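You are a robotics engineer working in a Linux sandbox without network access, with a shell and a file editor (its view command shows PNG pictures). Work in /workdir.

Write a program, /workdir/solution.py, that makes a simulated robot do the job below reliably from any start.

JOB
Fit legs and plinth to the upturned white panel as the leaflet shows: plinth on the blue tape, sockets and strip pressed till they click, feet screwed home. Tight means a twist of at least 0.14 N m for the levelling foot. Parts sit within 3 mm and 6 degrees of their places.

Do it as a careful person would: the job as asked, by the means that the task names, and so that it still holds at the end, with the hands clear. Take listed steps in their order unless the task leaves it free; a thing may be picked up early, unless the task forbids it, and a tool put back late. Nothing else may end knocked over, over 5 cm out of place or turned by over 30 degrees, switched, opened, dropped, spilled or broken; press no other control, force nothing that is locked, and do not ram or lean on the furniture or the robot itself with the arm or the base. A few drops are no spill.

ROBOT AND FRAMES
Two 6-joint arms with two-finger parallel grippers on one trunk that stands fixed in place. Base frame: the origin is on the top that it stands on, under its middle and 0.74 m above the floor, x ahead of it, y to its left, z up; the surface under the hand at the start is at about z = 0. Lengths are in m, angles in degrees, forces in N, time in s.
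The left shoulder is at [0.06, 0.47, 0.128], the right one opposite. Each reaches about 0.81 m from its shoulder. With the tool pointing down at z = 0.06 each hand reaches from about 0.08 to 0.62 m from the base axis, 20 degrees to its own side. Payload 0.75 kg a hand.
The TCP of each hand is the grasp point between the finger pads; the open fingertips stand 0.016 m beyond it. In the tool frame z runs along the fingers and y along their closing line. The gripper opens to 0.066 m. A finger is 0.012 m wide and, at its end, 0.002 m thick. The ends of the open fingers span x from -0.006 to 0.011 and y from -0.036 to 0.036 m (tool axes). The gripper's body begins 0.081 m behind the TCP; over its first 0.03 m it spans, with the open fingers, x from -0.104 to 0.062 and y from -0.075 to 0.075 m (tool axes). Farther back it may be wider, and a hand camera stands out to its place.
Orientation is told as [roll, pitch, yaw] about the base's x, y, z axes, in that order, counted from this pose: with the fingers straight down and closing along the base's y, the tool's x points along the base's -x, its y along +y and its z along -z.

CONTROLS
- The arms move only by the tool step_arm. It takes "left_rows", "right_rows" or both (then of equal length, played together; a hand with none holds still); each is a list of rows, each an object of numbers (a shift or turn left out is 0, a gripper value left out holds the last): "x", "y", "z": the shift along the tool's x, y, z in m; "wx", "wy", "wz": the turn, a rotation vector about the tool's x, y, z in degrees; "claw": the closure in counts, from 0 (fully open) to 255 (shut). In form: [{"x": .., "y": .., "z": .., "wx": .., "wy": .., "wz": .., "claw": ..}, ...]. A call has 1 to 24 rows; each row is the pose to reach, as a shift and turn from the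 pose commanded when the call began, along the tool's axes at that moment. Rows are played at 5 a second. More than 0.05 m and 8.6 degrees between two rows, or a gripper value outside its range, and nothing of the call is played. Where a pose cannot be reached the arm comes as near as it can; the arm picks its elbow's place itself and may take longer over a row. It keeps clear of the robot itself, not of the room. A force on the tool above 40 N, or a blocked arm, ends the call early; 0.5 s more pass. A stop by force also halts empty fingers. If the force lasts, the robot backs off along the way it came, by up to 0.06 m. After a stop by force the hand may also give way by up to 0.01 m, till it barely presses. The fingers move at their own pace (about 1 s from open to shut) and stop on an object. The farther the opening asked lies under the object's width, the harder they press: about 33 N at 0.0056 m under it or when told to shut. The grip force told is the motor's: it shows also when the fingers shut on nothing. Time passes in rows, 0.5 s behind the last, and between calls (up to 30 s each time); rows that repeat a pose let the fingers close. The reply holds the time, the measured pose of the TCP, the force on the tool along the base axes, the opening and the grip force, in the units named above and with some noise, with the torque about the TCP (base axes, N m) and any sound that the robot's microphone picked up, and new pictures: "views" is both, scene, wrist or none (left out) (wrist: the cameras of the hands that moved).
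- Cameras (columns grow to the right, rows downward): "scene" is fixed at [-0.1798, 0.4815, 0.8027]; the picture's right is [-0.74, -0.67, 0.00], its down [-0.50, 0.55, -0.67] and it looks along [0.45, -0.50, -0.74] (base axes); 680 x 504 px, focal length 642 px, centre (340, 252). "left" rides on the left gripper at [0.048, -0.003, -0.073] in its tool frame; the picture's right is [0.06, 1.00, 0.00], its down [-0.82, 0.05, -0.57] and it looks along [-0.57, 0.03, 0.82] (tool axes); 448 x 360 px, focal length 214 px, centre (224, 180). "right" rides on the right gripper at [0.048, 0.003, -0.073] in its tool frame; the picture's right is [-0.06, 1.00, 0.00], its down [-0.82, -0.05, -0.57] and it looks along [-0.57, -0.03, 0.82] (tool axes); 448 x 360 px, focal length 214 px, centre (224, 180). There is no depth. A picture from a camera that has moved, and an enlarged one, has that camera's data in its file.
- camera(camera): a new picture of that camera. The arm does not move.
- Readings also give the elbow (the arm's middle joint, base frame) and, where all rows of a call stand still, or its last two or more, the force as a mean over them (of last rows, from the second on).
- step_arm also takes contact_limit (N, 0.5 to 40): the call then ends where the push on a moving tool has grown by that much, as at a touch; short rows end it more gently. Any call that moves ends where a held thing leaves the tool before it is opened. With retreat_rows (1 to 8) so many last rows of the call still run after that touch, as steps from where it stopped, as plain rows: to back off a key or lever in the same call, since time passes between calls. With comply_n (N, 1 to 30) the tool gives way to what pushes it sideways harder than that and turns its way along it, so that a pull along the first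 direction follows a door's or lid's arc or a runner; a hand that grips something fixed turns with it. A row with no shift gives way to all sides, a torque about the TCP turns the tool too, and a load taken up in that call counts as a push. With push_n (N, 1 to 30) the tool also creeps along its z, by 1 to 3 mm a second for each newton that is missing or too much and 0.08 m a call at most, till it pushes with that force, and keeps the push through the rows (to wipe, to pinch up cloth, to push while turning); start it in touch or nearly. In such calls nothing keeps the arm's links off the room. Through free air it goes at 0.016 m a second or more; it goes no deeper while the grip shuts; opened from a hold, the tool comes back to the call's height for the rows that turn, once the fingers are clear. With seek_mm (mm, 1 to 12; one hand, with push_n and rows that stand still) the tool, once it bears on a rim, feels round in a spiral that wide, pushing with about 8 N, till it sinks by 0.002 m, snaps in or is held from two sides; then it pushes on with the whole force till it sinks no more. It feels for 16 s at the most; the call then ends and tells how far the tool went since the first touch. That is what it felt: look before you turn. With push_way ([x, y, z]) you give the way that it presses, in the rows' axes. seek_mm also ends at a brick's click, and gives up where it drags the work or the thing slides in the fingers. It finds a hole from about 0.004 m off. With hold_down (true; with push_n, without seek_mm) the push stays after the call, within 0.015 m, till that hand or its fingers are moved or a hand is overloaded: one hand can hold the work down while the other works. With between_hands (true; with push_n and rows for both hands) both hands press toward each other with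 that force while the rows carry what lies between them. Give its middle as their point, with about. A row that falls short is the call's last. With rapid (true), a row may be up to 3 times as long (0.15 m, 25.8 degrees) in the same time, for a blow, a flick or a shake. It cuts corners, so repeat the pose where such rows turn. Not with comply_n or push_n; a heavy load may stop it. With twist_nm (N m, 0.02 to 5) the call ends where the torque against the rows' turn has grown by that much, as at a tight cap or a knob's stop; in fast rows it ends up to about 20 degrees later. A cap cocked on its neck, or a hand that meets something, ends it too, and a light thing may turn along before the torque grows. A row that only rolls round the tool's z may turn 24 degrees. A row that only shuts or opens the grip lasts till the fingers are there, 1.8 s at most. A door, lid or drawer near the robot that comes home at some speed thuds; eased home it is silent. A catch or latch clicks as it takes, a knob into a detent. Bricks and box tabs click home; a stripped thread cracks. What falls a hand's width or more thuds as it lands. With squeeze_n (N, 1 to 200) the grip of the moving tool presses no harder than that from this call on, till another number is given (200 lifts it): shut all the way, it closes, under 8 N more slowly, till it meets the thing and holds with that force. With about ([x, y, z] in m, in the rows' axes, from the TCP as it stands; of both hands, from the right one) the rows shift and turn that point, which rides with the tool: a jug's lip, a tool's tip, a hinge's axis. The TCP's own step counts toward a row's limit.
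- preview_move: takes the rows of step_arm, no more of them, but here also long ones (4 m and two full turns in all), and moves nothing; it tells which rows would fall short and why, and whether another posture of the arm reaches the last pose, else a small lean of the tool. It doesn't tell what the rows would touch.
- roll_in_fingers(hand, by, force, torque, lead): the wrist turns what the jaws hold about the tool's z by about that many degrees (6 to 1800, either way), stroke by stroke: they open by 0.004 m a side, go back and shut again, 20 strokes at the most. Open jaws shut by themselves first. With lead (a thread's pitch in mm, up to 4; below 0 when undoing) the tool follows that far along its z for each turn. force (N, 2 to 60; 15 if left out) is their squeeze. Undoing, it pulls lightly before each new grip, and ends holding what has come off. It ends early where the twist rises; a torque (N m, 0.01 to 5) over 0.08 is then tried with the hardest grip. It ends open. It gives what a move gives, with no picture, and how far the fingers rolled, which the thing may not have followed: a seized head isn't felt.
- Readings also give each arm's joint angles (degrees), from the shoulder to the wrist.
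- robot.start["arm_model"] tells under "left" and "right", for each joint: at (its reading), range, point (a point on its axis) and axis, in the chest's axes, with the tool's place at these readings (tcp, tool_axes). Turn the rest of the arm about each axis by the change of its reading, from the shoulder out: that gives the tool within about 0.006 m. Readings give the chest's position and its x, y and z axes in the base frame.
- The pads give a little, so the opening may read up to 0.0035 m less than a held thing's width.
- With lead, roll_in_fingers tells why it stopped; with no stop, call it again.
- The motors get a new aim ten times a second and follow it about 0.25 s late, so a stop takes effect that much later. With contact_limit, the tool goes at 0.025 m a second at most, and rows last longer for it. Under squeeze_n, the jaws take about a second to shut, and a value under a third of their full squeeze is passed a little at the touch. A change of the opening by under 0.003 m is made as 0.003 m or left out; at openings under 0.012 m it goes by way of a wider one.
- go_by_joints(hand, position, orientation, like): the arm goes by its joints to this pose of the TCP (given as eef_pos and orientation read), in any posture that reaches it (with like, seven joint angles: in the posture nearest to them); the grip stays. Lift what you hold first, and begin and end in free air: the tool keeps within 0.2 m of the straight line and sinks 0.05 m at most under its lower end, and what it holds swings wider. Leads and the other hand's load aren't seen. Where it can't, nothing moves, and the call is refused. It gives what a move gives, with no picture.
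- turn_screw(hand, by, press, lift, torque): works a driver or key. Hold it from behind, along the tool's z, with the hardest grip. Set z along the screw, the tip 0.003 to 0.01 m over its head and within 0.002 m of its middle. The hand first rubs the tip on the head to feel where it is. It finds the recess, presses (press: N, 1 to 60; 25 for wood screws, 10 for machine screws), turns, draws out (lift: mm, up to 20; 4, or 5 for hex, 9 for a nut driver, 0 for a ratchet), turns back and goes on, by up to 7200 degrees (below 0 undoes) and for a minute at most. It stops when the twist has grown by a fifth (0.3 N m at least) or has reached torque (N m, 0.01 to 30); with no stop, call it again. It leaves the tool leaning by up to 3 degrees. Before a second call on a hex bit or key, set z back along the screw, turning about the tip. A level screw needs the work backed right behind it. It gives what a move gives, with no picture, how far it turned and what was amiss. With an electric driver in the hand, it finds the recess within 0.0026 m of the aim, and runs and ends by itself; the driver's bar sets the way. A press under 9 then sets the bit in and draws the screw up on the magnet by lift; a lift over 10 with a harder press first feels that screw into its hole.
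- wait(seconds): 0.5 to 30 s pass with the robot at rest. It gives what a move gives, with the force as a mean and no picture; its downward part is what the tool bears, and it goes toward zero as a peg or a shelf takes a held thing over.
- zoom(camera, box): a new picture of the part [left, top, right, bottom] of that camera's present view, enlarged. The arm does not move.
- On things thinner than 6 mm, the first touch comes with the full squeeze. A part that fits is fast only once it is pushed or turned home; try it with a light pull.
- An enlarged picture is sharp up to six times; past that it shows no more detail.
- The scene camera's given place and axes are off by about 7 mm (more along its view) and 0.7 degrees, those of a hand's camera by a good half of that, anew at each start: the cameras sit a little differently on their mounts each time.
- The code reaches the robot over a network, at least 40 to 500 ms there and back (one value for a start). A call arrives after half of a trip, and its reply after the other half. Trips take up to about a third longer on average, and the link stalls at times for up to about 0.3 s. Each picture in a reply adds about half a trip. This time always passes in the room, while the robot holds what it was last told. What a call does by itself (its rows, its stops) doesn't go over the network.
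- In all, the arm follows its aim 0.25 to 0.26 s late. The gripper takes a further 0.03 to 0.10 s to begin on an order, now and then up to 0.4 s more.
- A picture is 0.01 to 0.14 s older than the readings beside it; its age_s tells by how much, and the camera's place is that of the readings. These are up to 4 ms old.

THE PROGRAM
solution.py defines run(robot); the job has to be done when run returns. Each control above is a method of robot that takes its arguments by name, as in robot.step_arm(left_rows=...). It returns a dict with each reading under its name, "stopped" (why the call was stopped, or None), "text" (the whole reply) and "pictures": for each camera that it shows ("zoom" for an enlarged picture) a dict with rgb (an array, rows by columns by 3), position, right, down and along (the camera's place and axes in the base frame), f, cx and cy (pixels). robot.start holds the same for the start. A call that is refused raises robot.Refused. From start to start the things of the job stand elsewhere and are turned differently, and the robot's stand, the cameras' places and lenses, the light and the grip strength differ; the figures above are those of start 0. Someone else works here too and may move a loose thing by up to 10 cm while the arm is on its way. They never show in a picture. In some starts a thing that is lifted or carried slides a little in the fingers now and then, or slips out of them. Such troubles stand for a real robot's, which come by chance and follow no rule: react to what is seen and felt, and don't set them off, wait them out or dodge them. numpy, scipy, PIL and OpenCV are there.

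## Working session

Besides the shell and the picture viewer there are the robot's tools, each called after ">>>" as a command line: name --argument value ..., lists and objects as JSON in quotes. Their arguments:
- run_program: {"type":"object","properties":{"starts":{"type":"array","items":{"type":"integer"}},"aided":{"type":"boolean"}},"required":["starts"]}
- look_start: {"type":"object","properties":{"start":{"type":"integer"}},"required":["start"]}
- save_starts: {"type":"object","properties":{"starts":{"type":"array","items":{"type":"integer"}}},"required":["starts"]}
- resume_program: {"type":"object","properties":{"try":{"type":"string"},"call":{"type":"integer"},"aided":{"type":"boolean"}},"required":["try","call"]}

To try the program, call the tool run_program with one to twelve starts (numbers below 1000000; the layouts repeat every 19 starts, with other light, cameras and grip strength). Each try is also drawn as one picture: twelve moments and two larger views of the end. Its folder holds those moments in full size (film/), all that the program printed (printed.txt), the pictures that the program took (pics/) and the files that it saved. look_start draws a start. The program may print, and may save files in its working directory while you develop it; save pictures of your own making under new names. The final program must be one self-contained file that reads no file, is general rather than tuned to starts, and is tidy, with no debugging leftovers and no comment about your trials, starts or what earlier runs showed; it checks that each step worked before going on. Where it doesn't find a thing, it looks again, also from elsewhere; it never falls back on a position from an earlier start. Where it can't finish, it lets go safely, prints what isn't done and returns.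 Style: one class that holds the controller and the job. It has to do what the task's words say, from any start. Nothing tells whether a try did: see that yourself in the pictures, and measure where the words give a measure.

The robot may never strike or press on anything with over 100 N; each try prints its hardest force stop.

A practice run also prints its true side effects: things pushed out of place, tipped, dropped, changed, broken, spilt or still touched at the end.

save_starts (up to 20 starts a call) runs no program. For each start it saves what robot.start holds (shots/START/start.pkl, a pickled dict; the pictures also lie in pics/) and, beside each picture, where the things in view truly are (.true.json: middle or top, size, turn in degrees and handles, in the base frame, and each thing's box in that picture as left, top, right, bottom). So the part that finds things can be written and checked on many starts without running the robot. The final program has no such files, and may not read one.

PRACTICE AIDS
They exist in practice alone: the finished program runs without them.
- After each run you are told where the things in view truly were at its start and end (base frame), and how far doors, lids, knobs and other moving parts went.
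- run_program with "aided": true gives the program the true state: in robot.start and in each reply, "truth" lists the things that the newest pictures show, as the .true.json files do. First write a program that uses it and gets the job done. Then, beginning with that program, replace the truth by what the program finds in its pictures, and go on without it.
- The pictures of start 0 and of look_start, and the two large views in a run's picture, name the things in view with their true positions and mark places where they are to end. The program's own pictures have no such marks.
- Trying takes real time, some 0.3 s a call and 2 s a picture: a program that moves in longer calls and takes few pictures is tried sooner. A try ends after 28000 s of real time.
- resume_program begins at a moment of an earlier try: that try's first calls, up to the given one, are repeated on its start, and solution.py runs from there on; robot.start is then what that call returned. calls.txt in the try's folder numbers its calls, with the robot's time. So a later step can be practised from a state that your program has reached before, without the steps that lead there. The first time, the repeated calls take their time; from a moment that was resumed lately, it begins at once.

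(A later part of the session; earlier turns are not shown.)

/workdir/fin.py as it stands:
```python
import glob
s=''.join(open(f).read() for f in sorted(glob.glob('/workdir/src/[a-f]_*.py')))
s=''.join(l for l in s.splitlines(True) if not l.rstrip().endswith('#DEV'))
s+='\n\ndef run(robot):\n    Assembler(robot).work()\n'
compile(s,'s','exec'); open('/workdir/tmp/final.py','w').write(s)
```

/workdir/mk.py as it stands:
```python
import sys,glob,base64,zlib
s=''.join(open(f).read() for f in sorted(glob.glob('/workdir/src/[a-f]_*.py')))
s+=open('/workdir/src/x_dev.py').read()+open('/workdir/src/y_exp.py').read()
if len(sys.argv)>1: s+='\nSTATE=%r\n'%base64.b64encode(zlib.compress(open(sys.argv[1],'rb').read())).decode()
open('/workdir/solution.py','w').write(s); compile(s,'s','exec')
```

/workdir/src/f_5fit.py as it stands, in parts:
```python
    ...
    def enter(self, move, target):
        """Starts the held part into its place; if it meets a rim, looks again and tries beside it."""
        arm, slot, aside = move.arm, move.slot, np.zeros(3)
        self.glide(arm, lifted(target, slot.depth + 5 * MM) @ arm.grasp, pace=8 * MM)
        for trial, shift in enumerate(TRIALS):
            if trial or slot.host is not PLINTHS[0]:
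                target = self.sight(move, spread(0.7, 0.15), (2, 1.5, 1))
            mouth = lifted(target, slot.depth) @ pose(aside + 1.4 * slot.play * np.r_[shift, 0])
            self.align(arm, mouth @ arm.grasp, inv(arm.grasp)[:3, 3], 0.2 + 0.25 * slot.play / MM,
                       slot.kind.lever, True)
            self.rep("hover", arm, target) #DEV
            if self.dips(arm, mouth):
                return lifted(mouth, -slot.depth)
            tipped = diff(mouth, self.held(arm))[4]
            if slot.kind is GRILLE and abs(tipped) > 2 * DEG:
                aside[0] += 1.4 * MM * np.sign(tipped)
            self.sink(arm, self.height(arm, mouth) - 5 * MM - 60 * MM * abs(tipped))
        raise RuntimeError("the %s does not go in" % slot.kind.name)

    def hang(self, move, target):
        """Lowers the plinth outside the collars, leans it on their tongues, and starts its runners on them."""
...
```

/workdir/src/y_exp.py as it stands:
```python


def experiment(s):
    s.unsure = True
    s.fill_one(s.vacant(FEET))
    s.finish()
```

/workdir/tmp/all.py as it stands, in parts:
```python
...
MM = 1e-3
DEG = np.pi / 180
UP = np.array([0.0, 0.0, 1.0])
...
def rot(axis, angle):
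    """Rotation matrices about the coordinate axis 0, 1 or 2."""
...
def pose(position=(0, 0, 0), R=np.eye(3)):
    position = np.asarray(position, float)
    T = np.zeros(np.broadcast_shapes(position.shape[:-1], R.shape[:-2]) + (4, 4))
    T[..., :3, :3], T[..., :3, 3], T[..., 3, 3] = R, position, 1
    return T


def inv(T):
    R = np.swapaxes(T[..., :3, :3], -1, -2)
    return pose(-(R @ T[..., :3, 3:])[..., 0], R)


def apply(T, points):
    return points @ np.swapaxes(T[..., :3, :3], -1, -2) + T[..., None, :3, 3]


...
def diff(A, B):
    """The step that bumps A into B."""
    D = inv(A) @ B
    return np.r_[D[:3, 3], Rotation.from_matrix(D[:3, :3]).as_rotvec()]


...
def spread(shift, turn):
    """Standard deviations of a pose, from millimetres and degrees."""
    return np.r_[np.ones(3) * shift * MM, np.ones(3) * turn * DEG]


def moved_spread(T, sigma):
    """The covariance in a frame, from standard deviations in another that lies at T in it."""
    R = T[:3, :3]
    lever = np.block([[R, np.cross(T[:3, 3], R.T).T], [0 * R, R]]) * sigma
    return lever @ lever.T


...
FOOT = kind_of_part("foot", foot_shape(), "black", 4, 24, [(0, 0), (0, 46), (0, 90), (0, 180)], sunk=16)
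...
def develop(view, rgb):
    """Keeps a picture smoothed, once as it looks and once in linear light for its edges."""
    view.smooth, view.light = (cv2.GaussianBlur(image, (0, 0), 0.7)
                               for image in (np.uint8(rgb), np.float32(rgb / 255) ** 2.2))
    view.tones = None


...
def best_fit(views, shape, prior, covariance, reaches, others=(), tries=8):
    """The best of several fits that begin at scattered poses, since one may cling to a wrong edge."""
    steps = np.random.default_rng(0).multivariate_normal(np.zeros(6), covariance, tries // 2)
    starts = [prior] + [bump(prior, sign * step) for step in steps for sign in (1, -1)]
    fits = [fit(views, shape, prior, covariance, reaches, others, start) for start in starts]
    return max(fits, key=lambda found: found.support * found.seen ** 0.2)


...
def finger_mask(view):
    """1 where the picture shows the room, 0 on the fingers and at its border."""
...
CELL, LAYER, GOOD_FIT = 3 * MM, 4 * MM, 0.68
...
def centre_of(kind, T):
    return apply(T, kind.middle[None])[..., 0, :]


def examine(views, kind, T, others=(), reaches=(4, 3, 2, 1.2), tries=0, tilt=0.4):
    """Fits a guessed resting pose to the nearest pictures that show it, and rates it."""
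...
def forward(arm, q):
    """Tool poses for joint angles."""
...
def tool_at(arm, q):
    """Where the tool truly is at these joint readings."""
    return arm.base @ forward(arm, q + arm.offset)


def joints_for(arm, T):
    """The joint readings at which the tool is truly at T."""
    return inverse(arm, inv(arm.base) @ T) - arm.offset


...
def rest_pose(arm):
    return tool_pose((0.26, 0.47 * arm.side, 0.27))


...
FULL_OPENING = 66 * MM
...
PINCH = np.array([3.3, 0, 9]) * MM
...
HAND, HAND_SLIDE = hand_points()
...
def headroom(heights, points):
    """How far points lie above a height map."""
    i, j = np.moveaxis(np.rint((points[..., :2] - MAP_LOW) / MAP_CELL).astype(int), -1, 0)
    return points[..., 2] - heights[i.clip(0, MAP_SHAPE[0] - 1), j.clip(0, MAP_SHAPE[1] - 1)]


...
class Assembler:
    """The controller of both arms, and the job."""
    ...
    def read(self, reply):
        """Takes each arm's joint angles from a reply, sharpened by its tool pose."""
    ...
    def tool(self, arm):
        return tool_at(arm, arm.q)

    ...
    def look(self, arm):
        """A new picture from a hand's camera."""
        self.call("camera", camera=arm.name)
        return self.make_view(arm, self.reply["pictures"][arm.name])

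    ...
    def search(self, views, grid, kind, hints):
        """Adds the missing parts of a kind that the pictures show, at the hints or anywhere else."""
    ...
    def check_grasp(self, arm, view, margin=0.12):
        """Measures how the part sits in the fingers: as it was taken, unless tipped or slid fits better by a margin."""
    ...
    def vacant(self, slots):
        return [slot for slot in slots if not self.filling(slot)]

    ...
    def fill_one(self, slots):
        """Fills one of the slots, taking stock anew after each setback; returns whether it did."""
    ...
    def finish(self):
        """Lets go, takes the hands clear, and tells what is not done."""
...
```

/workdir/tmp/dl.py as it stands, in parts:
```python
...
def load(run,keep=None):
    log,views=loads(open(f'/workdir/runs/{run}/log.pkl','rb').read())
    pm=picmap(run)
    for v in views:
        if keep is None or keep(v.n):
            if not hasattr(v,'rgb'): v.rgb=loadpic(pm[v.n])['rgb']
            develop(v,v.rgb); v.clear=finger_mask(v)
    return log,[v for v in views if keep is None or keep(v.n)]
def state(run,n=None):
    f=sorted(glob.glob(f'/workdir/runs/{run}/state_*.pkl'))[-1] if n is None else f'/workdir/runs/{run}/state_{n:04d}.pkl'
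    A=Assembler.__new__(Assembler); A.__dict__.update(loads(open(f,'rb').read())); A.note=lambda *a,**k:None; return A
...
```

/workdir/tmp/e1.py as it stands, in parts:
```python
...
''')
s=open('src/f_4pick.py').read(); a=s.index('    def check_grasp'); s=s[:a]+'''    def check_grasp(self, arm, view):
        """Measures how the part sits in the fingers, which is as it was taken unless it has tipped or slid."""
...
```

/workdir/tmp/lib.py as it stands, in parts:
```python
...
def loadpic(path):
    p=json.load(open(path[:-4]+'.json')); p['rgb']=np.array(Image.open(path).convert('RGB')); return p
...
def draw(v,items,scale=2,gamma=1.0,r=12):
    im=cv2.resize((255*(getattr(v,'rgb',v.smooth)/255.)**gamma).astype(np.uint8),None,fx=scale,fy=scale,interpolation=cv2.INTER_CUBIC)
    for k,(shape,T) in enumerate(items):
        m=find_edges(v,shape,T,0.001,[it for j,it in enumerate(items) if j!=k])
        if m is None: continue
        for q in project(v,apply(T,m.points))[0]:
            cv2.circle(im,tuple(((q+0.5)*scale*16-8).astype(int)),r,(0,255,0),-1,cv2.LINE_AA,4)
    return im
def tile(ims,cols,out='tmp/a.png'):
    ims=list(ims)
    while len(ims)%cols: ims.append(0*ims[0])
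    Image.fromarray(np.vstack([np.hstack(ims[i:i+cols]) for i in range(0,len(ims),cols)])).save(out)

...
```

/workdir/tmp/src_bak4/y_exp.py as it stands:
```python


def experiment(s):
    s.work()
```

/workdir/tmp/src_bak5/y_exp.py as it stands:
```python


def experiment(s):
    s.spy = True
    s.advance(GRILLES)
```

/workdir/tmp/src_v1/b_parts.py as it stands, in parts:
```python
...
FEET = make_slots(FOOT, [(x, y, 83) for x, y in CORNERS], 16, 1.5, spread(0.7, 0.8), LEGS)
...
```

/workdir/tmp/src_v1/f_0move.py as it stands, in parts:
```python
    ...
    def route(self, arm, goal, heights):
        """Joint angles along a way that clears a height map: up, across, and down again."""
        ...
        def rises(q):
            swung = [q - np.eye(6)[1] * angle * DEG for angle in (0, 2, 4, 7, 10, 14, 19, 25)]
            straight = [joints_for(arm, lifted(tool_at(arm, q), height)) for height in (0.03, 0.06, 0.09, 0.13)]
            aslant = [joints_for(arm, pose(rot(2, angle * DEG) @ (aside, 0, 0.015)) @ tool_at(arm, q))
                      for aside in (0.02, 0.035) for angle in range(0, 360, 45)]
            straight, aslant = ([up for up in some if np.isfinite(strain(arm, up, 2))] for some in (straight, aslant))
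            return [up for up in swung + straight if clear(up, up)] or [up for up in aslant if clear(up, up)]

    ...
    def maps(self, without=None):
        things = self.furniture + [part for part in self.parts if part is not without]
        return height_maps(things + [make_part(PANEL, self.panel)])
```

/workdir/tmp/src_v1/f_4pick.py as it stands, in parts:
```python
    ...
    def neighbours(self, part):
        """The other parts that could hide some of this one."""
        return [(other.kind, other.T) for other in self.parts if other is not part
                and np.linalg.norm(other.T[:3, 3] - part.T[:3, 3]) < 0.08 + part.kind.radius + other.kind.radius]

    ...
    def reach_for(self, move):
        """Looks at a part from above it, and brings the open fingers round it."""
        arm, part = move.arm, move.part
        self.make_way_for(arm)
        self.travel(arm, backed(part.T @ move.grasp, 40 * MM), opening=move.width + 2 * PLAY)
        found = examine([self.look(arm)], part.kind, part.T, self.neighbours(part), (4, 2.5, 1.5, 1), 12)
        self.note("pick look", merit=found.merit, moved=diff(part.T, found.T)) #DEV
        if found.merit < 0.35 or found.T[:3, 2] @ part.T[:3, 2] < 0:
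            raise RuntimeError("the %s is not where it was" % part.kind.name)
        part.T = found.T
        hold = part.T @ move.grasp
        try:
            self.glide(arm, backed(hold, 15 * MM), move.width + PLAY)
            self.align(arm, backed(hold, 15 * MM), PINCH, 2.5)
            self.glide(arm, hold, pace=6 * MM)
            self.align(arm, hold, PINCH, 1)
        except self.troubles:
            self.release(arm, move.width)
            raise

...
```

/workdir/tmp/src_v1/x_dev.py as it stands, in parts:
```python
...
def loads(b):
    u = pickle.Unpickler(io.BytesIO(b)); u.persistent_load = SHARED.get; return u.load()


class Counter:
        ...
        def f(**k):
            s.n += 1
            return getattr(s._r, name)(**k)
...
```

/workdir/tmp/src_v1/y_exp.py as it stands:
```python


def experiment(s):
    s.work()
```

View /workdir/tmp/a.png

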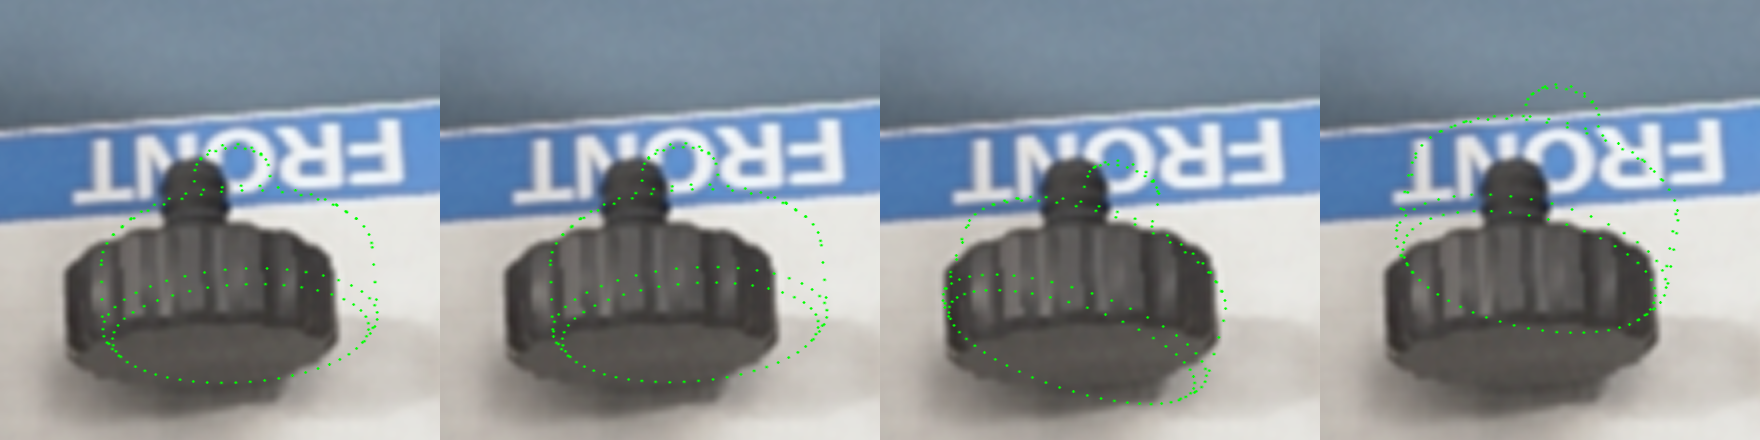

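```bash
cd /workdir && cat runs/03[237]_start*/notes.txt | awk '/MOVE/{k=$4} /pick look/{split($5,a,"="); print k,a[2]}' | sort -k2 -n | awk '$2<0.6{printf "%s %s; ",$1,$2} END{print NR}'; cat > tmp/g11.py <<'E'
exec(open('tmp/lib.py').read()); exec(open('src/x_dev.py').read())
log,views=loads(open('runs/040_start71/log.pkl','rb').read())
v=[v for v in views if v.n==538][0]; p=loadpic('runs/040_start71/pics/608_right.png'); develop(v,p['rgb']); v.clear=finger_mask(v)
T0=[T for k,T,s in v.state[1] if k is FOOT and not s][0]
ims=[]
for tries,re,tilt in ((16,(8,5,3,1.5,1),0.4),(16,(8,5,3,1.5,1),10),(32,(8,5,3,1.5,1),10),(32,(6,4,2.5,1.5,1),10)):
    t=time.time(); f=examine([v],FOOT,T0,(),re,tries,tilt); print(f.merit,diff(T0,f.T)*U,time.time()-t); ims.append(draw(v,[(FOOT,f.T)],3,0.7)[150:480,510:840])
tile(ims,4)
E
python3 tmp/g11.py
```

```text
socket -0.23; collar -0.2; collar -0.04; leg 0.48; foot 0.5; foot 0.56; leg 0.58; 459
0.544923441329588 [-5.4 -0.8  3.4  0.  -2.1 -0. ] 0.18237757682800293
0.7919260148358923 [-5.9 -0.1  2.1  7.1 -0.1  0.2] 0.16861772537231445
0.7919260148358923 [-5.9 -0.1  2.1  7.1 -0.1  0.2] 0.3188495635986328
0.7922778912743201 [-5.9 -0.1  2.1  7.2 -0.1  0.4] 0.2990224361419678
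```

View /workdir/tmp/a.png

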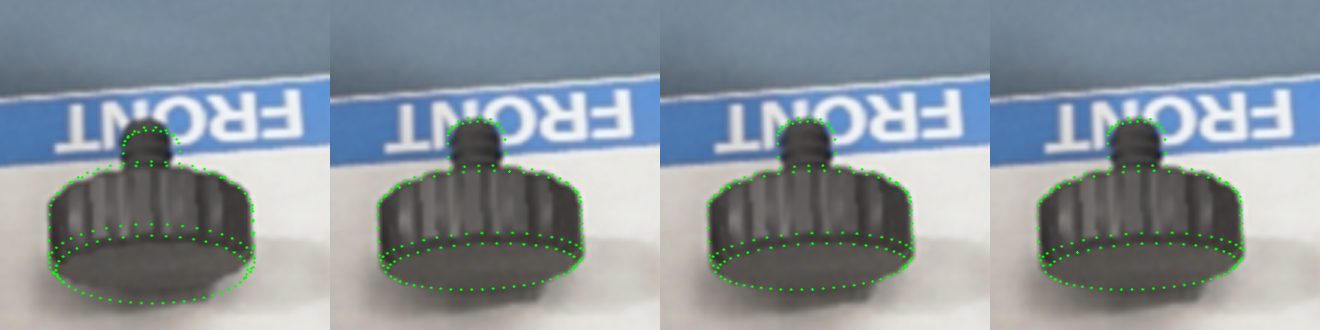

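```bash
cd /workdir && python3 - <<'E'
def rep(f,a,b):
    s=open(f).read(); assert s.count(a)==1,(f,a,s.count(a)); open(f,'w').write(s.replace(a,b))
rep('src/f_4pick.py','''        found = examine([self.look(arm)], part.kind, part.T, self.neighbours(part), (4, 2.5, 1.5, 1), 12)
''','''        views, others = [self.look(arm)], self.neighbours(part)
        found = examine(views, part.kind, part.T, others, (4, 2.5, 1.5, 1), 12)
        if found.merit < 0.55:
            rolled = examine(views, part.kind, part.T, others, (8, 5, 3, 1.5, 1), 32, tilt=10)
            found = rolled if rolled.merit > GOOD_FIT else found
''')
rep('src/f_0move.py','''            aslant = [joints_for(arm, pose(rot(2, angle * DEG) @ (aside, 0, 0.015)) @ tool_at(arm, q))
                      for aside in (0.02, 0.035) for angle in range(0, 360, 45)]
''','''            aslant = [joints_for(arm, pose(rot(2, angle * DEG) @ shift) @ tool_at(arm, q))
                      for shift in ((0.02, 0, 0.015), (0.035, 0, 0.015), (0.035, 0, 0.07), (0.055, 0, 0.11))
                      for angle in range(0, 360, 45)]
''')
E
cat > tmp/g12.py <<'E'
exec(open('tmp/lib.py').read()); exec(open('src/x_dev.py').read())
np.set_printoptions(precision=3)
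st=loads(open('runs/040_start71/state_0743.pkl','rb').read())
A=Assembler.__new__(Assembler); A.__dict__.update(st)
arm=A.arms['left']; maps=A.maps(); pts=HAND+HAND_SLIDE*FULL_OPENING
for nm,h in (('high',np.maximum(maps[3],0.115)),('3',maps[3]),('2',maps[2])):
    t=time.time(); r=A.route(arm,joints_for(arm,rest_pose(arm)),h); print(nm,r is not None,time.time()-t)
    if r: print([ (tool_at(arm,q)[:3,3]*1000).round().tolist() for q in [arm.q]+r[:5]], [round(float(headroom(maps[0],apply(tool_at(arm,q),pts)).min()*1000)) for q in [arm.q]+r[:8]])
E
python3 tmp/g12.py
```

```text
high True 0.04839682579040527
[[214.0, -24.0, 59.0], [231.0, -28.0, 93.0], [248.0, -28.0, 126.0], [265.0, -25.0, 161.0], [302.0, 11.0, 181.0], [339.0, 61.0, 194.0]] [24, 57, 91, 126, 67, 92, 96, 168, 177]
3 True 0.047991275787353516
[[214.0, -24.0, 59.0], [231.0, -28.0, 93.0], [248.0, -28.0, 126.0], [265.0, -25.0, 161.0], [302.0, 11.0, 181.0], [339.0, 61.0, 194.0]] [24, 57, 91, 126, 67, 92, 96, 168, 177]
2 True 0.05459308624267578
[[214.0, -24.0, 59.0], [231.0, -26.0, 94.0], [249.0, -24.0, 129.0], [294.0, 19.0, 147.0], [330.0, 67.0, 164.0], [357.0, 116.0, 179.0]] [24, 59, 94, 27, 70, 69, 143, 155, 166]
```

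```bash
cd /workdir && python3 mk.py runs/037_start71/state_0473.pkl
```

```text
(no output)
```

>>> resume_program --try "036_start71" --call 488

```text
start 71: the program ran to its end; ended at 1533 s after 239 calls; force stops 0; side effects: none; picture: runs/041_start71/film.png
truly, at the start (base frame, m): slim unit floor panel middle [0.338, -0.026, 0.009], turned -91.0 degrees; square leg middle [0.309, 0.172, 0.06], turned -89.0 degrees; square leg middle [0.315, -0.232, 0.06], turned -90.0 degrees; square leg middle [0.308, 0.256, 0.06], turned -89.0 degrees; square leg middle [0.315, -0.316, 0.06], turned -90.0 degrees; red plinth collar middle [0.458, -0.232, 0.031], turned -90.0 degrees; red plinth collar middle [0.458, -0.316, 0.031], turned -90.0 degrees; notched green plinth middle [0.35, -0.406, 0.066], turned 0.0 degrees; vent grille middle [0.453, 0.215, 0.045], turned -89.0 degrees; leg socket middle [0.239, 0.171, 0.031], turned -89.0 degrees; levelling foot middle [0.379, 0.172, 0.021], turned -89.0 degrees; leg socket middle [0.245, -0.232, 0.031], turned -90.0 degrees; levelling foot middle [0.385, -0.232, 0.021], turned -90.0 degrees; leg socket middle [0.238, 0.255, 0.031], turned -89.0 degrees; levelling foot middle [0.378, 0.256, 0.021], turned -89.0 degrees; leg socket middle [0.168, -0.302, 0.019], turned -93.0 degrees
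truly, at the end (base frame, m): slim unit floor panel middle [0.336, -0.026, 0.009], turned -90.0 degrees; square leg middle [0.266, 0.065, 0.064], turned -91.0 degrees; square leg middle [0.266, -0.115, 0.064], turned -2.0 degrees; square leg middle [0.406, -0.116, 0.064], turned -92.0 degrees; red plinth collar middle [0.259, -0.115, 0.055], turned -92.0 degrees; red plinth collar middle [0.26, 0.065, 0.055], turned -91.0 degrees; notched green plinth middle [0.35, -0.406, 0.066], turned 0.0 degrees; vent grille middle [0.453, 0.215, 0.045], turned -89.0 degrees; leg socket middle [0.266, 0.065, 0.027], turned -90.0 degrees; levelling foot middle [0.406, 0.064, 0.101], turned -114.0 degrees; leg socket middle [0.266, -0.115, 0.027], turned -90.0 degrees; levelling foot middle [0.406, -0.116, 0.101], turned -60.0 degrees; leg socket middle [0.406, 0.064, 0.027], turned -90.0 degrees; levelling foot middle [0.266, 0.065, 0.101], turned -102.0 degrees; leg socket middle [0.406, -0.116, 0.027], turned -90.0 degrees; levelling foot middle [0.266, -0.115, 0.101], turned 11.0 degrees
Setback: the foot slipped out of the fingers
Not fitted: 1 x plinth, 1 x grille, 1 x strip
```

```bash
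cd /workdir && cp tmp/final_v1.py solution.py; grep -v "align\|checkpoint\|panel \|host\|^  \|^$\|track\|tighten\|turned\|hover" runs/041_start71/notes.txt | cut -c1-140 | head -36
```

```text
[520 1027s] parts n=17 p=plinth 0.82 strip 0.89 grille 0.90 foot 0.73
[520 1027s] MOVE foot cost=39.72 arm=right at=[156.1 -81.   13.9] to=[370.9 -23.9  32. ] stop=True
[522 0s] pick look merit=0.7 moved=[-0.2 -0.3 -0.   0.   0.1 -1.1]
[525 1067s] gripped width=40.3 miss=[ 0.6  0.4 -0.2 -0.1  0.2 -0.1]
[528 0s] grasp firm=0.7 n=137 d=[-0.7  0.2 -0.4 -0.  -0.   0. ] tipped=0.7 t=-0.48 slid=0.7 e=[-0.6  0.2 -0.4 -0.1 -0.2 -0. ]
[530 1079s] set down at=[ 0.2 -0.3 -2.1  0.   0.2  0.1] F=[5.2 8.  1.4] width=40.3
[533 1085s] MOVE foot cost=29.79 arm=left at=[371.4 -24.4  32. ] to=[251.9 -23.6  38.9] stop=True
[537 0s] pick look merit=0.64 moved=[ 1.1  0.7  0.1 -0.   0.   0. ]
[540 1108s] gripped width=40.3 miss=[-0.7 -0.1  0.6 -0.1 -0.1 -0.4]
[544 0s] grasp firm=0.71 n=105 d=[ 0.8  0.3  0.2 -0.1 -0.  -0.1] tipped=0.7 t=-1.81 slid=0.72 e=[ 1.2  0.3  0.   0.1 -1.8  0.1]
[546 1123s] set down at=[ 0.7  1.5 -0.4  0.4 -0.1  0.1] F=[ 1.  -1.5 -1.1] width=40.3
[549 1129s] MOVE foot cost=9.8 arm=right at=[251.3 -22.5  38.9] to=[ 260.6 -113.7  101. ] stop=False
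[553 0s] pick look merit=0.55 moved=[-1.3  0.8  5.3 -0.   1.  -0. ]
[559 1154s] gripped width=39.6 miss=[-0.3  0.1 -0.7  0.2 -0.2 -0. ]
[561 1159s] step_arm stop=stopped in row 5 (right hand): the held thing left the tool; the commanded pose is now the measured one text=['hea
[562 1160s] SETBACK why=    ^^^^^^^^^^^^^^^^^^^^^^^^^^^^^^^^^^^^^^^^^^^^^^^^^^^^^^^^^^^^^^^^^^^^^^^^^^^^^^^^^^^^^^^^^^^^
RuntimeError: the foot slipped out of the fingers
[610 1269s] parts n=17 p=plinth 0.87 strip 0.84 grille 0.90 foot 0.67
[610 1269s] MOVE foot cost=39.62 arm=right at=[316.1 -25.3  32.3] to=[370.8 -24.   32. ] stop=True
[613 0s] pick look merit=0.57 moved=[ 0.4 -0.1  0.4  0.1 -0.  -1.7]
[616 1312s] gripped width=39.9 miss=[ 0.5 -0.3 -0.3  0.1  0.1  0. ]
[619 0s] grasp firm=0.58 n=135 d=[ 0.5  0.4  0.1 -0.  -0.  -0. ] tipped=0.58 t=-1.19 slid=0.62 e=[ 0.8  0.4 -0.7 -0.3 -0.7 -0.2]
[622 1325s] set down at=[ 0.9  1.2 -3.2 -0.3  0.2 -0. ] F=[-3.5 -5.5 -2. ] width=39.9
[625 1331s] MOVE foot cost=30.59 arm=left at=[369.7 -25.5  32. ] to=[251.8 -23.7  38.9] stop=True
[629 0s] pick look merit=0.66 moved=[ 0.9  0.5  0.2 -0.  -0.   0.6]
[633 1355s] gripped width=40.3 miss=[-0.2  0.1 -0.2 -0.  -0.1  0.1]
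[637 0s] grasp firm=0.7 n=107 d=[0.8 0.1 0.7 0.1 0.  0.1] tipped=0.6 t=-4.45 slid=0.73 e=[ 1.1  0.1  0.9 -0.  -1.5  0. ]
[640 1372s] set down at=[ 0.7  1.9 -0.5  0.3 -0.1  0.1] F=[ 0.6  1.  -1.5] width=40.3
[643 1378s] MOVE foot cost=10.39 arm=right at=[251.1 -22.4  38.9] to=[ 260.6 -113.7  101. ] stop=False
[648 0s] pick look merit=0.65 moved=[ 2.6 -0.3  2.4 -0.  -2.3 -0. ]
[652 1405s] gripped width=38.9 miss=[ 0.2 -0.1 -0.2  0.2  0.1  0.1]
[657 0s] grasp firm=0.62 n=76 d=[ 0.   0.1 -0.1 -0.  -0.  -0.1] tipped=0.63 t=-1.0 slid=0.63 e=[ 0.4  0.4  0.2 -0.  -1.7 -0.2]
[659 0s] grasp firm=0.65 n=76 d=[ 0.1  0.1  0.1 -0.  -0.  -0.1] tipped=0.64 t=-0.8 slid=0.65 e=[-0.6  0.3 -0.8 -0.   3.3 -0.2]
[662 1429s] sunk at=[-0.9  0.3 -0.4 -0.8 -0.4  0.5] F=[1.1 0.  7. ] width=38.9
[663 1431s] sunk at=[-0.9 -0.5 -5.8 -1.2 -1.1  0.5] F=[0.5 0.2 1.8] width=38.9
[664 1433s] sunk at=[-1.3 -0.9 -5.8 -1.4 -1.1  0.5] F=[1.9 1.8 2.3] width=38.9
```

```bash
cd /workdir && cat > tmp/g13.py <<'E'
exec(open('tmp/lib.py').read()); exec(open('src/x_dev.py').read())
import re
from multiprocessing import Pool
def job(d):
    out=[]; cache=[(f,np.array(json.load(open(f[:-4]+'.json'))['position'])) for f in glob.glob(d+'/pics/*_*t.png')]
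    log,views=loads(open(d+'/log.pkl','rb').read()); V={v.n:v for v in views}
    for l in open(d+'/notes.txt'):
        m=re.match(r'\[(\d+) \S+\] (.*)',l)
        if not m: continue
        if m[2].startswith('MOVE'): kind=m[2].split()[1]
        if m[2].startswith('turning'): kind='foot'
        if m[2].startswith('pick look') and float(re.search(r'merit=(\S+)',m[2])[1])<0.7:
            v=V[int(m[1])]; cam=(forward(v.arm,v.q)@v.arm.given_mount)[:3,3]
            f,p=min(cache,key=lambda e:np.linalg.norm(e[1]-cam))
            if np.linalg.norm(p-cam)>2e-4: continue
            develop(v,np.array(Image.open(f).convert('RGB'))); v.clear=finger_mask(v)
            c=[(k,T) for k,T,s in v.state[1] if k.name==kind]
            if not c: continue
            k,T=min(c,key=lambda e:np.linalg.norm(centre_of(*e)-apply(v.tool,0.05*UP[None])[0]))
            others=[(a,b) for a,b,s in v.state[1] if b is not T and np.linalg.norm(b[:3,3]-T[:3,3])<0.08+a.radius+k.radius]
            a=examine([v],k,T,others,(4,2.5,1.5,1),12); b=examine([v],k,T,others,(8,5,3,1.5,1),32,10)
            out.append((d[5:],int(m[1]),kind,a.merit,b.merit,diff(a.T,b.T)*U))
    return out
R=sum(Pool(4).map(job,sorted(glob.glob('runs/03[237]_start*')+glob.glob('runs/04[01]_start*'))),[])
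print(len(R))
for r in sorted(R,key=lambda r:r[3]-r[4])[:14]: print(r[0],r[1],r[2],'%.2f %.2f'%r[3:5],r[5])
E
timeout 550 python3 tmp/g13.py
```

```text
46
040_start71 538 foot 0.43 0.79 [-2.8 -0.2  0.7  7.1 18.8 -1. ]
041_start71 553 foot 0.55 0.81 [ 0.1 -0.9 -2.7  7.4 -0.9  2.1]
032_start39 269 collar -0.20 -0.07 [-7.8  4.   0.3 -4.1 -3.3 -6. ]
033_start57 260 collar -0.04 0.05 [14.4 -0.  -1.1  2.   1.9  7. ]
041_start71 648 foot 0.65 0.72 [-0.2  0.7  1.1  7.3  2.   0. ]
033_start55 216 leg 0.48 0.52 [ 1.2  0.1 -0.3  0.2 -1.  -0. ]
033_start55 178 leg 0.66 0.69 [-0.   1.  -0.7  0.8  0.4  0.2]
032_start41 592 foot 0.69 0.73 [ 0.4  0.2  0.9  5.9 -7.6  1.5]
033_start55 133 socket 0.66 0.68 [-6.7  0.4  0.8  0.5  4.6 -0.9]
033_start55 479 foot 0.67 0.69 [ 0.6  0.5 -0.1  3.1 -4.2  1.7]
032_start43 433 foot 0.67 0.69 [ 0.2 -0.1 -0.2 -2.1 -0.3 -0.8]
032_start40 328 foot 0.69 0.71 [-0.2 -0.2  0.2 -2.8  3.   0.7]
033_start53 581 foot 0.69 0.71 [-0.  -0.2  0.3 -4.4  4.6 -3.6]
037_start71 225 leg 0.58 0.60 [ 0.1  1.3 -0.5  1.1  0.2  0.4]
```

```bash
cd /workdir && sed -i 's/ims.append(draw.*$/print("tilt",np.arccos(f.T[2,2])\/DEG, f.T[2,3], apply(f.T,FOOT.corners)[:,2].min())/; s/^tile.*//' tmp/g11.py && python3 tmp/g11.py | tail -2; python3 - <<'E'
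def rep(f,a,b):
    s=open(f).read(); assert s.count(a)==1,(f,a,s.count(a)); open(f,'w').write(s.replace(a,b))
rep('src/f_4pick.py','''        if found.merit < 0.55:
''','''        if found.merit < GOOD_FIT:
''')
rep('src/f_4pick.py','''rolled.merit > GOOD_FIT else found''','''rolled.merit > max(GOOD_FIT, found.merit + 0.12) else found''')
E
grep -n '"foot"' src/b_parts.py
```

```text
0.7922778912743201 [-5.9 -0.1  2.1  7.2 -0.1  0.4] 0.22075152397155762
tilt 97.16586415272394 0.03882831294454497 0.016532732461797556
112:FOOT = kind_of_part("foot", foot_shape(), "black", 4, 24, [(0, 0), (0, 46), (0, 90), (0, 180)], sunk=16)
```

```bash
cd /workdir && python3 - <<'E'
def rep(f,a,b):
    s=open(f).read(); assert s.count(a)==1,(f,a,s.count(a)); open(f,'w').write(s.replace(a,b))
rep('src/b_parts.py','(0, 46), (0, 90), (0, 180)], sunk=16','(0, 46), (0, 97), (0, 180)], sunk=16')
rep('src/f_5fit.py','''- 5 * MM - 60 * MM * abs(tipped))
''','''- 5 * MM - 60 * MM * abs(tipped))
            if slot.kind is FOOT and not trial:
                self.check_grasp(arm, self.look(arm), -0.03)
''')
rep('src/f_5fit.py','''        """Starts the held part into its place; if it meets a rim, looks again and tries beside it."""
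''','''        """Starts the held part into its place; if it meets a rim, looks again and tries beside it.

        A foot's tilt in the fingers hardly shows, so after a miss a faint sign of it is believed.
        """
''')
E
cat > src/y_exp.py <<'E'


def experiment(s):
    s.fill_one(s.vacant(FEET))
    s.finish()
E
python3 mk.py runs/037_start71/state_0473.pkl; sed -n 471,475p runs/037_start71/calls.txt
```

```text
471 877.9 s step_arm
472 880.0 s step_arm
473 880.2 s camera
474 884.9 s step_arm
475 890.4 s step_arm
```

>>> resume_program --try "037_start71" --call 473

```text
start 71: the program ran to its end; ended at 1100 s after 117 calls; force stops 0; side effects: none; picture: runs/042_start71/film.png
truly, at the start (base frame, m): slim unit floor panel middle [0.338, -0.026, 0.009], turned -91.0 degrees; square leg middle [0.309, 0.172, 0.06], turned -89.0 degrees; square leg middle [0.315, -0.232, 0.06], turned -90.0 degrees; square leg middle [0.308, 0.256, 0.06], turned -89.0 degrees; square leg middle [0.315, -0.316, 0.06], turned -90.0 degrees; red plinth collar middle [0.458, -0.232, 0.031], turned -90.0 degrees; red plinth collar middle [0.458, -0.316, 0.031], turned -90.0 degrees; notched green plinth middle [0.35, -0.406, 0.066], turned 0.0 degrees; vent grille middle [0.453, 0.215, 0.045], turned -89.0 degrees; leg socket middle [0.239, 0.171, 0.031], turned -89.0 degrees; levelling foot middle [0.379, 0.172, 0.021], turned -89.0 degrees; leg socket middle [0.245, -0.232, 0.031], turned -90.0 degrees; levelling foot middle [0.385, -0.232, 0.021], turned -90.0 degrees; leg socket middle [0.238, 0.255, 0.031], turned -89.0 degrees; levelling foot middle [0.378, 0.256, 0.021], turned -89.0 degrees; leg socket middle [0.168, -0.302, 0.019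], turned -93.0 degrees
truly, at the end (base frame, m): slim unit floor panel middle [0.336, -0.026, 0.009], turned -91.0 degrees; square leg middle [0.267, 0.064, 0.064], turned -92.0 degrees; square leg middle [0.264, -0.116, 0.064], turned -2.0 degrees; square leg middle [0.405, -0.117, 0.064], turned -2.0 degrees; red plinth collar middle [0.258, -0.116, 0.055], turned -92.0 degrees; red plinth collar middle [0.26, 0.064, 0.055], turned -92.0 degrees; notched green plinth middle [0.35, -0.406, 0.066], turned 0.0 degrees; vent grille middle [0.453, 0.215, 0.045], turned -89.0 degrees; leg socket middle [0.267, 0.064, 0.027], turned -90.0 degrees; levelling foot middle [0.406, 0.063, 0.1], turned -114.0 degrees; leg socket middle [0.265, -0.116, 0.027], turned -91.0 degrees; levelling foot middle [0.405, -0.117, 0.1], turned -65.0 degrees; leg socket middle [0.407, 0.063, 0.027], turned -91.0 degrees; levelling foot middle [0.267, 0.064, 0.101], turned -106.0 degrees; leg socket middle [0.405, -0.117, 0.027], turned -90.0 degrees; levelling foot middle [0.264, -0.116, 0.101], turned -171.0 degrees
Not fitted: 1 x plinth, 1 x grille, 1 x strip
```

```bash
cd /workdir && cp tmp/final_v1.py solution.py; grep -v "align\|checkpoint\|panel \|host\|^  \|^$\|track\|tighten\|turned\|hover" runs/042_start71/notes.txt | cut -c1-140 | head -20
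```

```text
[473 880s] MOVE foot cost=1.46 arm=right at=[ 382.2 -314.3   23.3] to=[ 259.3 -113.9  101. ] stop=False
[477 0s] pick look merit=0.72 moved=[-0.2  0.1  1.1  0.  -0.2 -0.6]
[480 899s] gripped width=39.6 miss=[-0.   0.4 -0.3  0.   0.1 -0.1]
[483 0s] grasp firm=0.57 n=81 d=[ 0.4  0.   0.3  0.   0.  -0. ] tipped=0.63 t=2.48 slid=0.64 e=[ 0.   0.1 -0.3 -0.   3.  -0.1]
[485 0s] grasp firm=0.56 n=81 d=[ 0.4  0.   0.   0.   0.  -0. ] tipped=0.6 t=2.31 slid=0.63 e=[-0.2  0.3 -0.4 -0.1  3.3 -0. ]
[488 916s] sunk at=[-0.2 -1.3 -0.1  0.5  0.1  1. ] F=[1.1 1.6 4.4] width=39.6
[489 918s] sunk at=[-0.3 -1.8 -0.2  0.4  0.1  1.1] F=[-1.3 -1.4  5. ] width=39.6
[491 0s] grasp firm=0.55 n=81 d=[ 0.4 -0.   0.   0.   0.   0. ] tipped=0.6 t=2.86 slid=0.62 e=[-0.1  0.2 -0.3 -0.1  3.3 -0. ]
[492 0s] grasp firm=0.62 n=90 d=[-0.1  0.2 -0.  -0.   0.   0. ] tipped=0.62 t=0.19 slid=0.65 e=[-0.2  0.1 -1.  -0.   2.3  0. ]
[497 930s] sunk at=[ 0.5 -0.1  0.2 -0.2 -0.2  0.1] F=[0.9 2.1 3.2] width=39.6
[498 932s] sunk at=[ 0.7 -1.1 -0.1 -0.3 -0.2  0.1] F=[0.1 1.  7. ] width=39.6
[500 0s] grasp firm=0.61 n=91 d=[ 0.1  0.1 -0.1 -0.   0.   0. ] tipped=0.62 t=0.63 slid=0.64 e=[-0.2  0.1 -0.8 -0.   2.2 -0. ]
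[505 942s] sunk at=[-1.1 -0.2 -1.7 -0.2  0.3  0.1] F=[-0.1  0.1  1.4] width=39.6
[506 944s] sunk at=[-1.1  0.1 -2.8  0.   0.3  0. ] F=[-0.9 -2.6  2.4] width=39.6
[508 0s] grasp firm=0.6 n=90 d=[-0.   0.1 -0.3  0.  -0.   0. ] tipped=0.6 t=-0.92 slid=0.63 e=[ 0.6  0.1 -1.5  0.   0.8 -0. ]
[511 953s] sunk at=[-0.9 -0.   0.4 -0.5  0.1  1.2] F=[-1.5 -3.3  0.7] width=39.6
[512 955s] sunk at=[-0.9 -0.5  0.2 -0.5  0.1  1.2] F=[-1.2 -2.4  5.2] width=39.6
[514 0s] grasp firm=0.62 n=91 d=[ 0.1  0.2 -0.3  0.  -0.   0. ] tipped=0.62 t=-0.61 slid=0.64 e=[ 0.7  0.1 -1.4  0.   0.8 -0. ]
[517 963s] sunk at=[ 0.1 -0.5  0.4  0.  -0.3  6.4] F=[0.5 1.  3.5] width=39.6
[518 965s] sunk at=[ 0.3 -2.2 -0.  -0.  -0.3  6.5] F=[1.2 1.5 9.4] width=39.6
```

```bash
cd /workdir && grep "sunk" runs/042_start71/notes.txt | cut -c1-60 | tail -n +11 | tr '\n' ' '; cat > tmp/g14.py <<'E'
exec(open('tmp/lib.py').read()); exec(open('src/x_dev.py').read())
import re
from multiprocessing import Pool
def job(d):
    out=[]; cache=[(f,np.array(json.load(open(f[:-4]+'.json'))['position'])) for f in glob.glob(d+'/pics/*_*t.png')]
    log,views=loads(open(d+'/log.pkl','rb').read()); last=-99; ims=[]
    for v in views:
        if v.state[2] is FOOT:
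            first=v.n>last+12; last=v.n
            if not first: continue
            cam=(forward(v.arm,v.q)@v.arm.given_mount)[:3,3]
            f,p=min(cache,key=lambda e:np.linalg.norm(e[1]-cam))
            if np.linalg.norm(p-cam)>2e-4: continue
            develop(v,np.array(Image.open(f).convert('RGB'))); v.clear=finger_mask(v); g=v.state[3]
            T=v.tool@inv(g); m=lambda s,t,r:best_fit([v],FOOT,T,moved_spread(g@pose(PINCH),spread(s,t)),r)
            a=m((1,.5,.7),(.4,.25,.7),(2,1.2,.8)); b=m((1,.7,1),(5,5,.7),(4,2,1.2,.8))
            e=diff(g,inv(b.T)@v.tool)*U; tip=(inv(v.tool)@b.T@[0,0,-0.016,1]-inv(v.tool)@a.T@[0,0,-0.016,1])[:3]*1000
            out.append((d[5:],v.n,v.arm.name,a.support,b.support,e[3:5],tip,g[:3,1]))
            ims=[draw(v,[(FOOT,x.T)],4,0.6)[380:880,680:1180] for x in (a,b)]
    if '042' in d: tile(ims,2)
    return out
R=sum(Pool(4).map(job,sorted(glob.glob('runs/03[237]_start*')+glob.glob('runs/042_start*'))),[])
print(len(R))
for r in sorted(R,key=lambda r:r[3]-r[4])[:10]+[r for r in R if 'start71' in r[0] and r[1]>470]: print(*r[:3],'%.2f %.2f'%r[3:5],*r[5:])
E
timeout 550 python3 tmp/g14.py
```

```text
[523 973s] sunk at=[-0.  -0.2 -2.1  0.5  0.1 -4.4] F=[-0.5   [524 975s] sunk at=[-1.2  0.  -4.8  0.9  0.3 -4.5] F=[ 0.4 - [525 977s] sunk at=[-1.1 -0.1 -4.8  0.9  0.3 -4.4] F=[-0.3   [526 979s] sunk at=[-1.2 -0.2 -4.9  0.9  0.3 -4.4] F=[0.4 1. [527 981s] sunk at=[-1.1 -0.4 -4.9  0.9  0.4 -4.3] F=[-2.3 - [539 999s] sunk at=[-2.8 -0.4 -4.4  0.3  0.6  1. ] F=[ 0.  - [540 1001s] sunk at=[-2.9 -0.5 -5.5  0.5  0.6  1. ] F=[0.2 1 [541 1003s] sunk at=[-2.9 -0.7 -5.4  0.4  0.6  1. ] F=[1.2 1 [542 1005s] sunk at=[-3.  -1.2 -5.5  0.4  0.6  1. ] F=[-1.1  81
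032_start41 523 right 0.50 0.65 [ 3.8 -3.9] [1.1 1.9 0. ] [-0.9  0.5 -0. ]
033_start50 502 right 0.54 0.68 [ 4.2 -3.2] [1.  2.1 0.2] [0.5 0.9 0. ]
033_start53 572 left 0.49 0.60 [ 3.2 -0.2] [-0.1  1.6  0. ] [0. 1. 0.]
033_start48 476 left 0.32 0.40 [-2.8 -8.7] [ 3.9 -1.4  0.8] [0.5 0.9 0. ]
032_start40 473 right 0.61 0.69 [ 2.3 -1.8] [ 0.6  0.9 -0.1] [0.5 0.9 0. ]
033_start53 511 right 0.55 0.63 [3.6 2.8] [-0.6  1.4 -0.1] [0.5 0.9 0. ]
042_start71 483 right 0.57 0.63 [0.4 2.5] [-1.   0.1  0.4] [ 1.  0. -0.]
033_start49 547 left 0.63 0.69 [-2.3 -2.3] [ 0.6 -0.9 -0.4] [ 0.5  0.9 -0. ]
033_start55 300 right 0.51 0.57 [-2.5 -0.2] [ 0.1 -1.4  0.3] [-0.5  0.9 -0. ]
032_start39 367 right 0.63 0.69 [-4.1  1.1] [-0.9 -1.9  0.3] [-0.5  0.9 -0. ]
037_start71 483 right 0.57 0.60 [1.2 3.2] [-1.   0.3  0.2] [ 1.  0. -0.]
042_start71 483 right 0.57 0.63 [0.4 2.5] [-1.   0.1  0.4] [ 1.  0. -0.]
```

View /workdir/tmp/a.png

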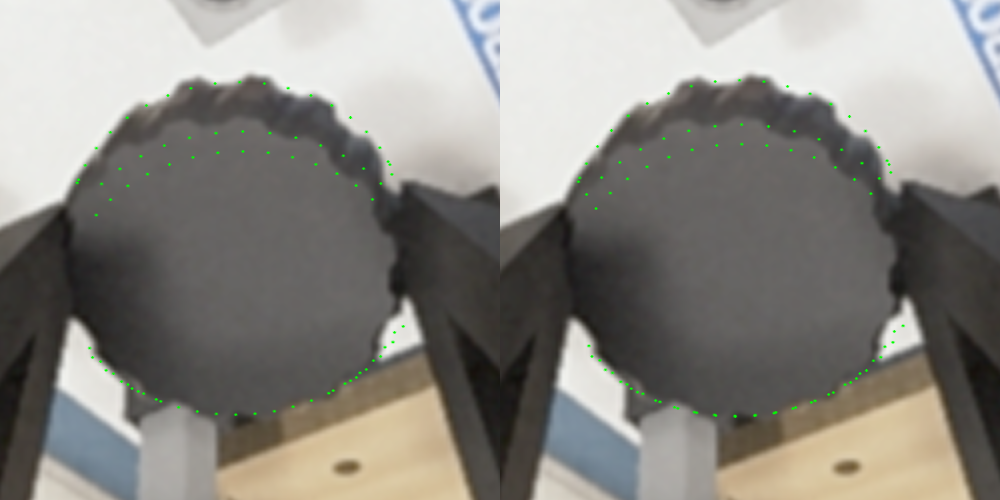

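```bash
cd /workdir && python3 fin.py && cp tmp/final.py tmp/final_v2.py && cp tmp/final.py solution.py && diff tmp/final_v1.py solution.py; awk 'length>120' solution.py | wc -l; grep -c "DEV\|open(\|pickle\|truth" solution.py; python3 -m pyflakes solution.py 2>&1 | head -3
```

```text
293c293
< FOOT = kind_of_part("foot", foot_shape(), "black", 4, 24, [(0, 0), (0, 46), (0, 90), (0, 180)], sunk=16)
---
> FOOT = kind_of_part("foot", foot_shape(), "black", 4, 24, [(0, 0), (0, 46), (0, 97), (0, 180)], sunk=16)
619a620,637
> def stem_votes(views, T):
>     """How many pictures show a stem's dark side in the upper face of a level foot at T, less those that show none."""
>     points = apply(T, box(range(-10, 11), range(-10, 11), (14 * (T[2, 2] > 0),)) * MM)
>     votes = 0
>     for view in views:
>         pixels = project(view, points)[0]
>         if unit(view.T[:3, 3] - points[0])[2] > 0.5 and sample(view.clear, pixels).all():
>             face = cv2.blur(np.log(sample(view.smooth[..., 1], pixels) + 12.0).reshape(21, 21), (3, 3))
>             votes += 1 if cv2.morphologyEx(face, cv2.MORPH_BLACKHAT, np.ones((7, 7)))[2:-2, 2:-2].max() > 0.17 else -1
>     return votes
> 
> 
> def right_way_up(views, T):
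>     """Turns a level foot over if its stem belongs on the other side; on the bare table it can only point up."""
>     votes = 1 if apply(T, 7 * MM * UP[None])[0, 2] < 0.7 * TRAY_TOP else stem_votes(views, T)
>     return T @ pose(14 * MM * UP, FLIP) if votes * T[2, 2] > 0 else T
> 
> 
641a660,661
>     if kind is FOOT and abs(found.T[2, 2]) > 0.95:
>         found.T = right_way_up(views, found.T)
825c845,846
< add_grasps(FOOT, [((0, 0, 11), rot(2, yaw * DEG)[0], 42, 0) for yaw in range(0, 180, 30)], 9 * MM * UP)
---
> add_grasps(FOOT, [((0, 0, z), rot(2, yaw * DEG)[0], 42, cost) for z, cost, step in ((11, 0, 30), (3, 4, 60))
>                   for yaw in range(0, 180, step)], 9 * MM * UP)
1049,1050c1070,1072
<             aslant = [joints_for(arm, pose(rot(2, angle * DEG) @ (aside, 0, 0.015)) @ tool_at(arm, q))
<                       for aside in (0.02, 0.035) for angle in range(0, 360, 45)]
---
>             aslant = [joints_for(arm, pose(rot(2, angle * DEG) @ shift) @ tool_at(arm, q))
>                       for shift in ((0.02, 0, 0.015), (0.035, 0, 0.015), (0.035, 0, 0.07), (0.055, 0, 0.11))
>                       for angle in range(0, 360, 45)]
1388c1410,1414
<         found = examine([self.look(arm)], part.kind, part.T, self.neighbours(part), (4, 2.5, 1.5, 1), 12)
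---
>         views, others = [self.look(arm)], self.neighbours(part)
>         found = examine(views, part.kind, part.T, others, (4, 2.5, 1.5, 1), 12)
>         if found.merit < GOOD_FIT:
>             rolled = examine(views, part.kind, part.T, others, (8, 5, 3, 1.5, 1), 32, tilt=10)
>             found = rolled if rolled.merit > max(GOOD_FIT, found.merit + 0.12) else found
1514c1540,1544
<         """Whether the held part sinks into a mouth; on a rim the grille tips in the fingers, which a look shows."""
---
>         """Whether the held part sinks into a mouth.
> 
>         A foot has to get down to its thread, or it would topple. On a rim the grille tips in the fingers,
>         which a look shows.
>         """
1520c1550,1551
<             return sunk(4) > 3 or sunk(7) > 3
---
>             started = sunk(4) > 3 or sunk(7) > 3
>             return started and (arm.load.kind is not FOOT or any(sunk(depth) > 5.5 for depth in (7, 8, 10)))
1526c1557,1560
<         """Starts the held part into its place; if it meets a rim, looks again and tries beside it."""
---
>         """Starts the held part into its place; if it meets a rim, looks again and tries beside it.
> 
>         A foot's tilt in the fingers hardly shows, so after a miss a faint sign of it is believed.
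>         """
1540a1575,1576
>             if slot.kind is FOOT and not trial:
>                 self.check_grasp(arm, self.look(arm), -0.03)
1660d1695
<             self.sink(arm, self.height(arm, target) - THREAD)
0
0
python3.13: No module named pyflakes
```

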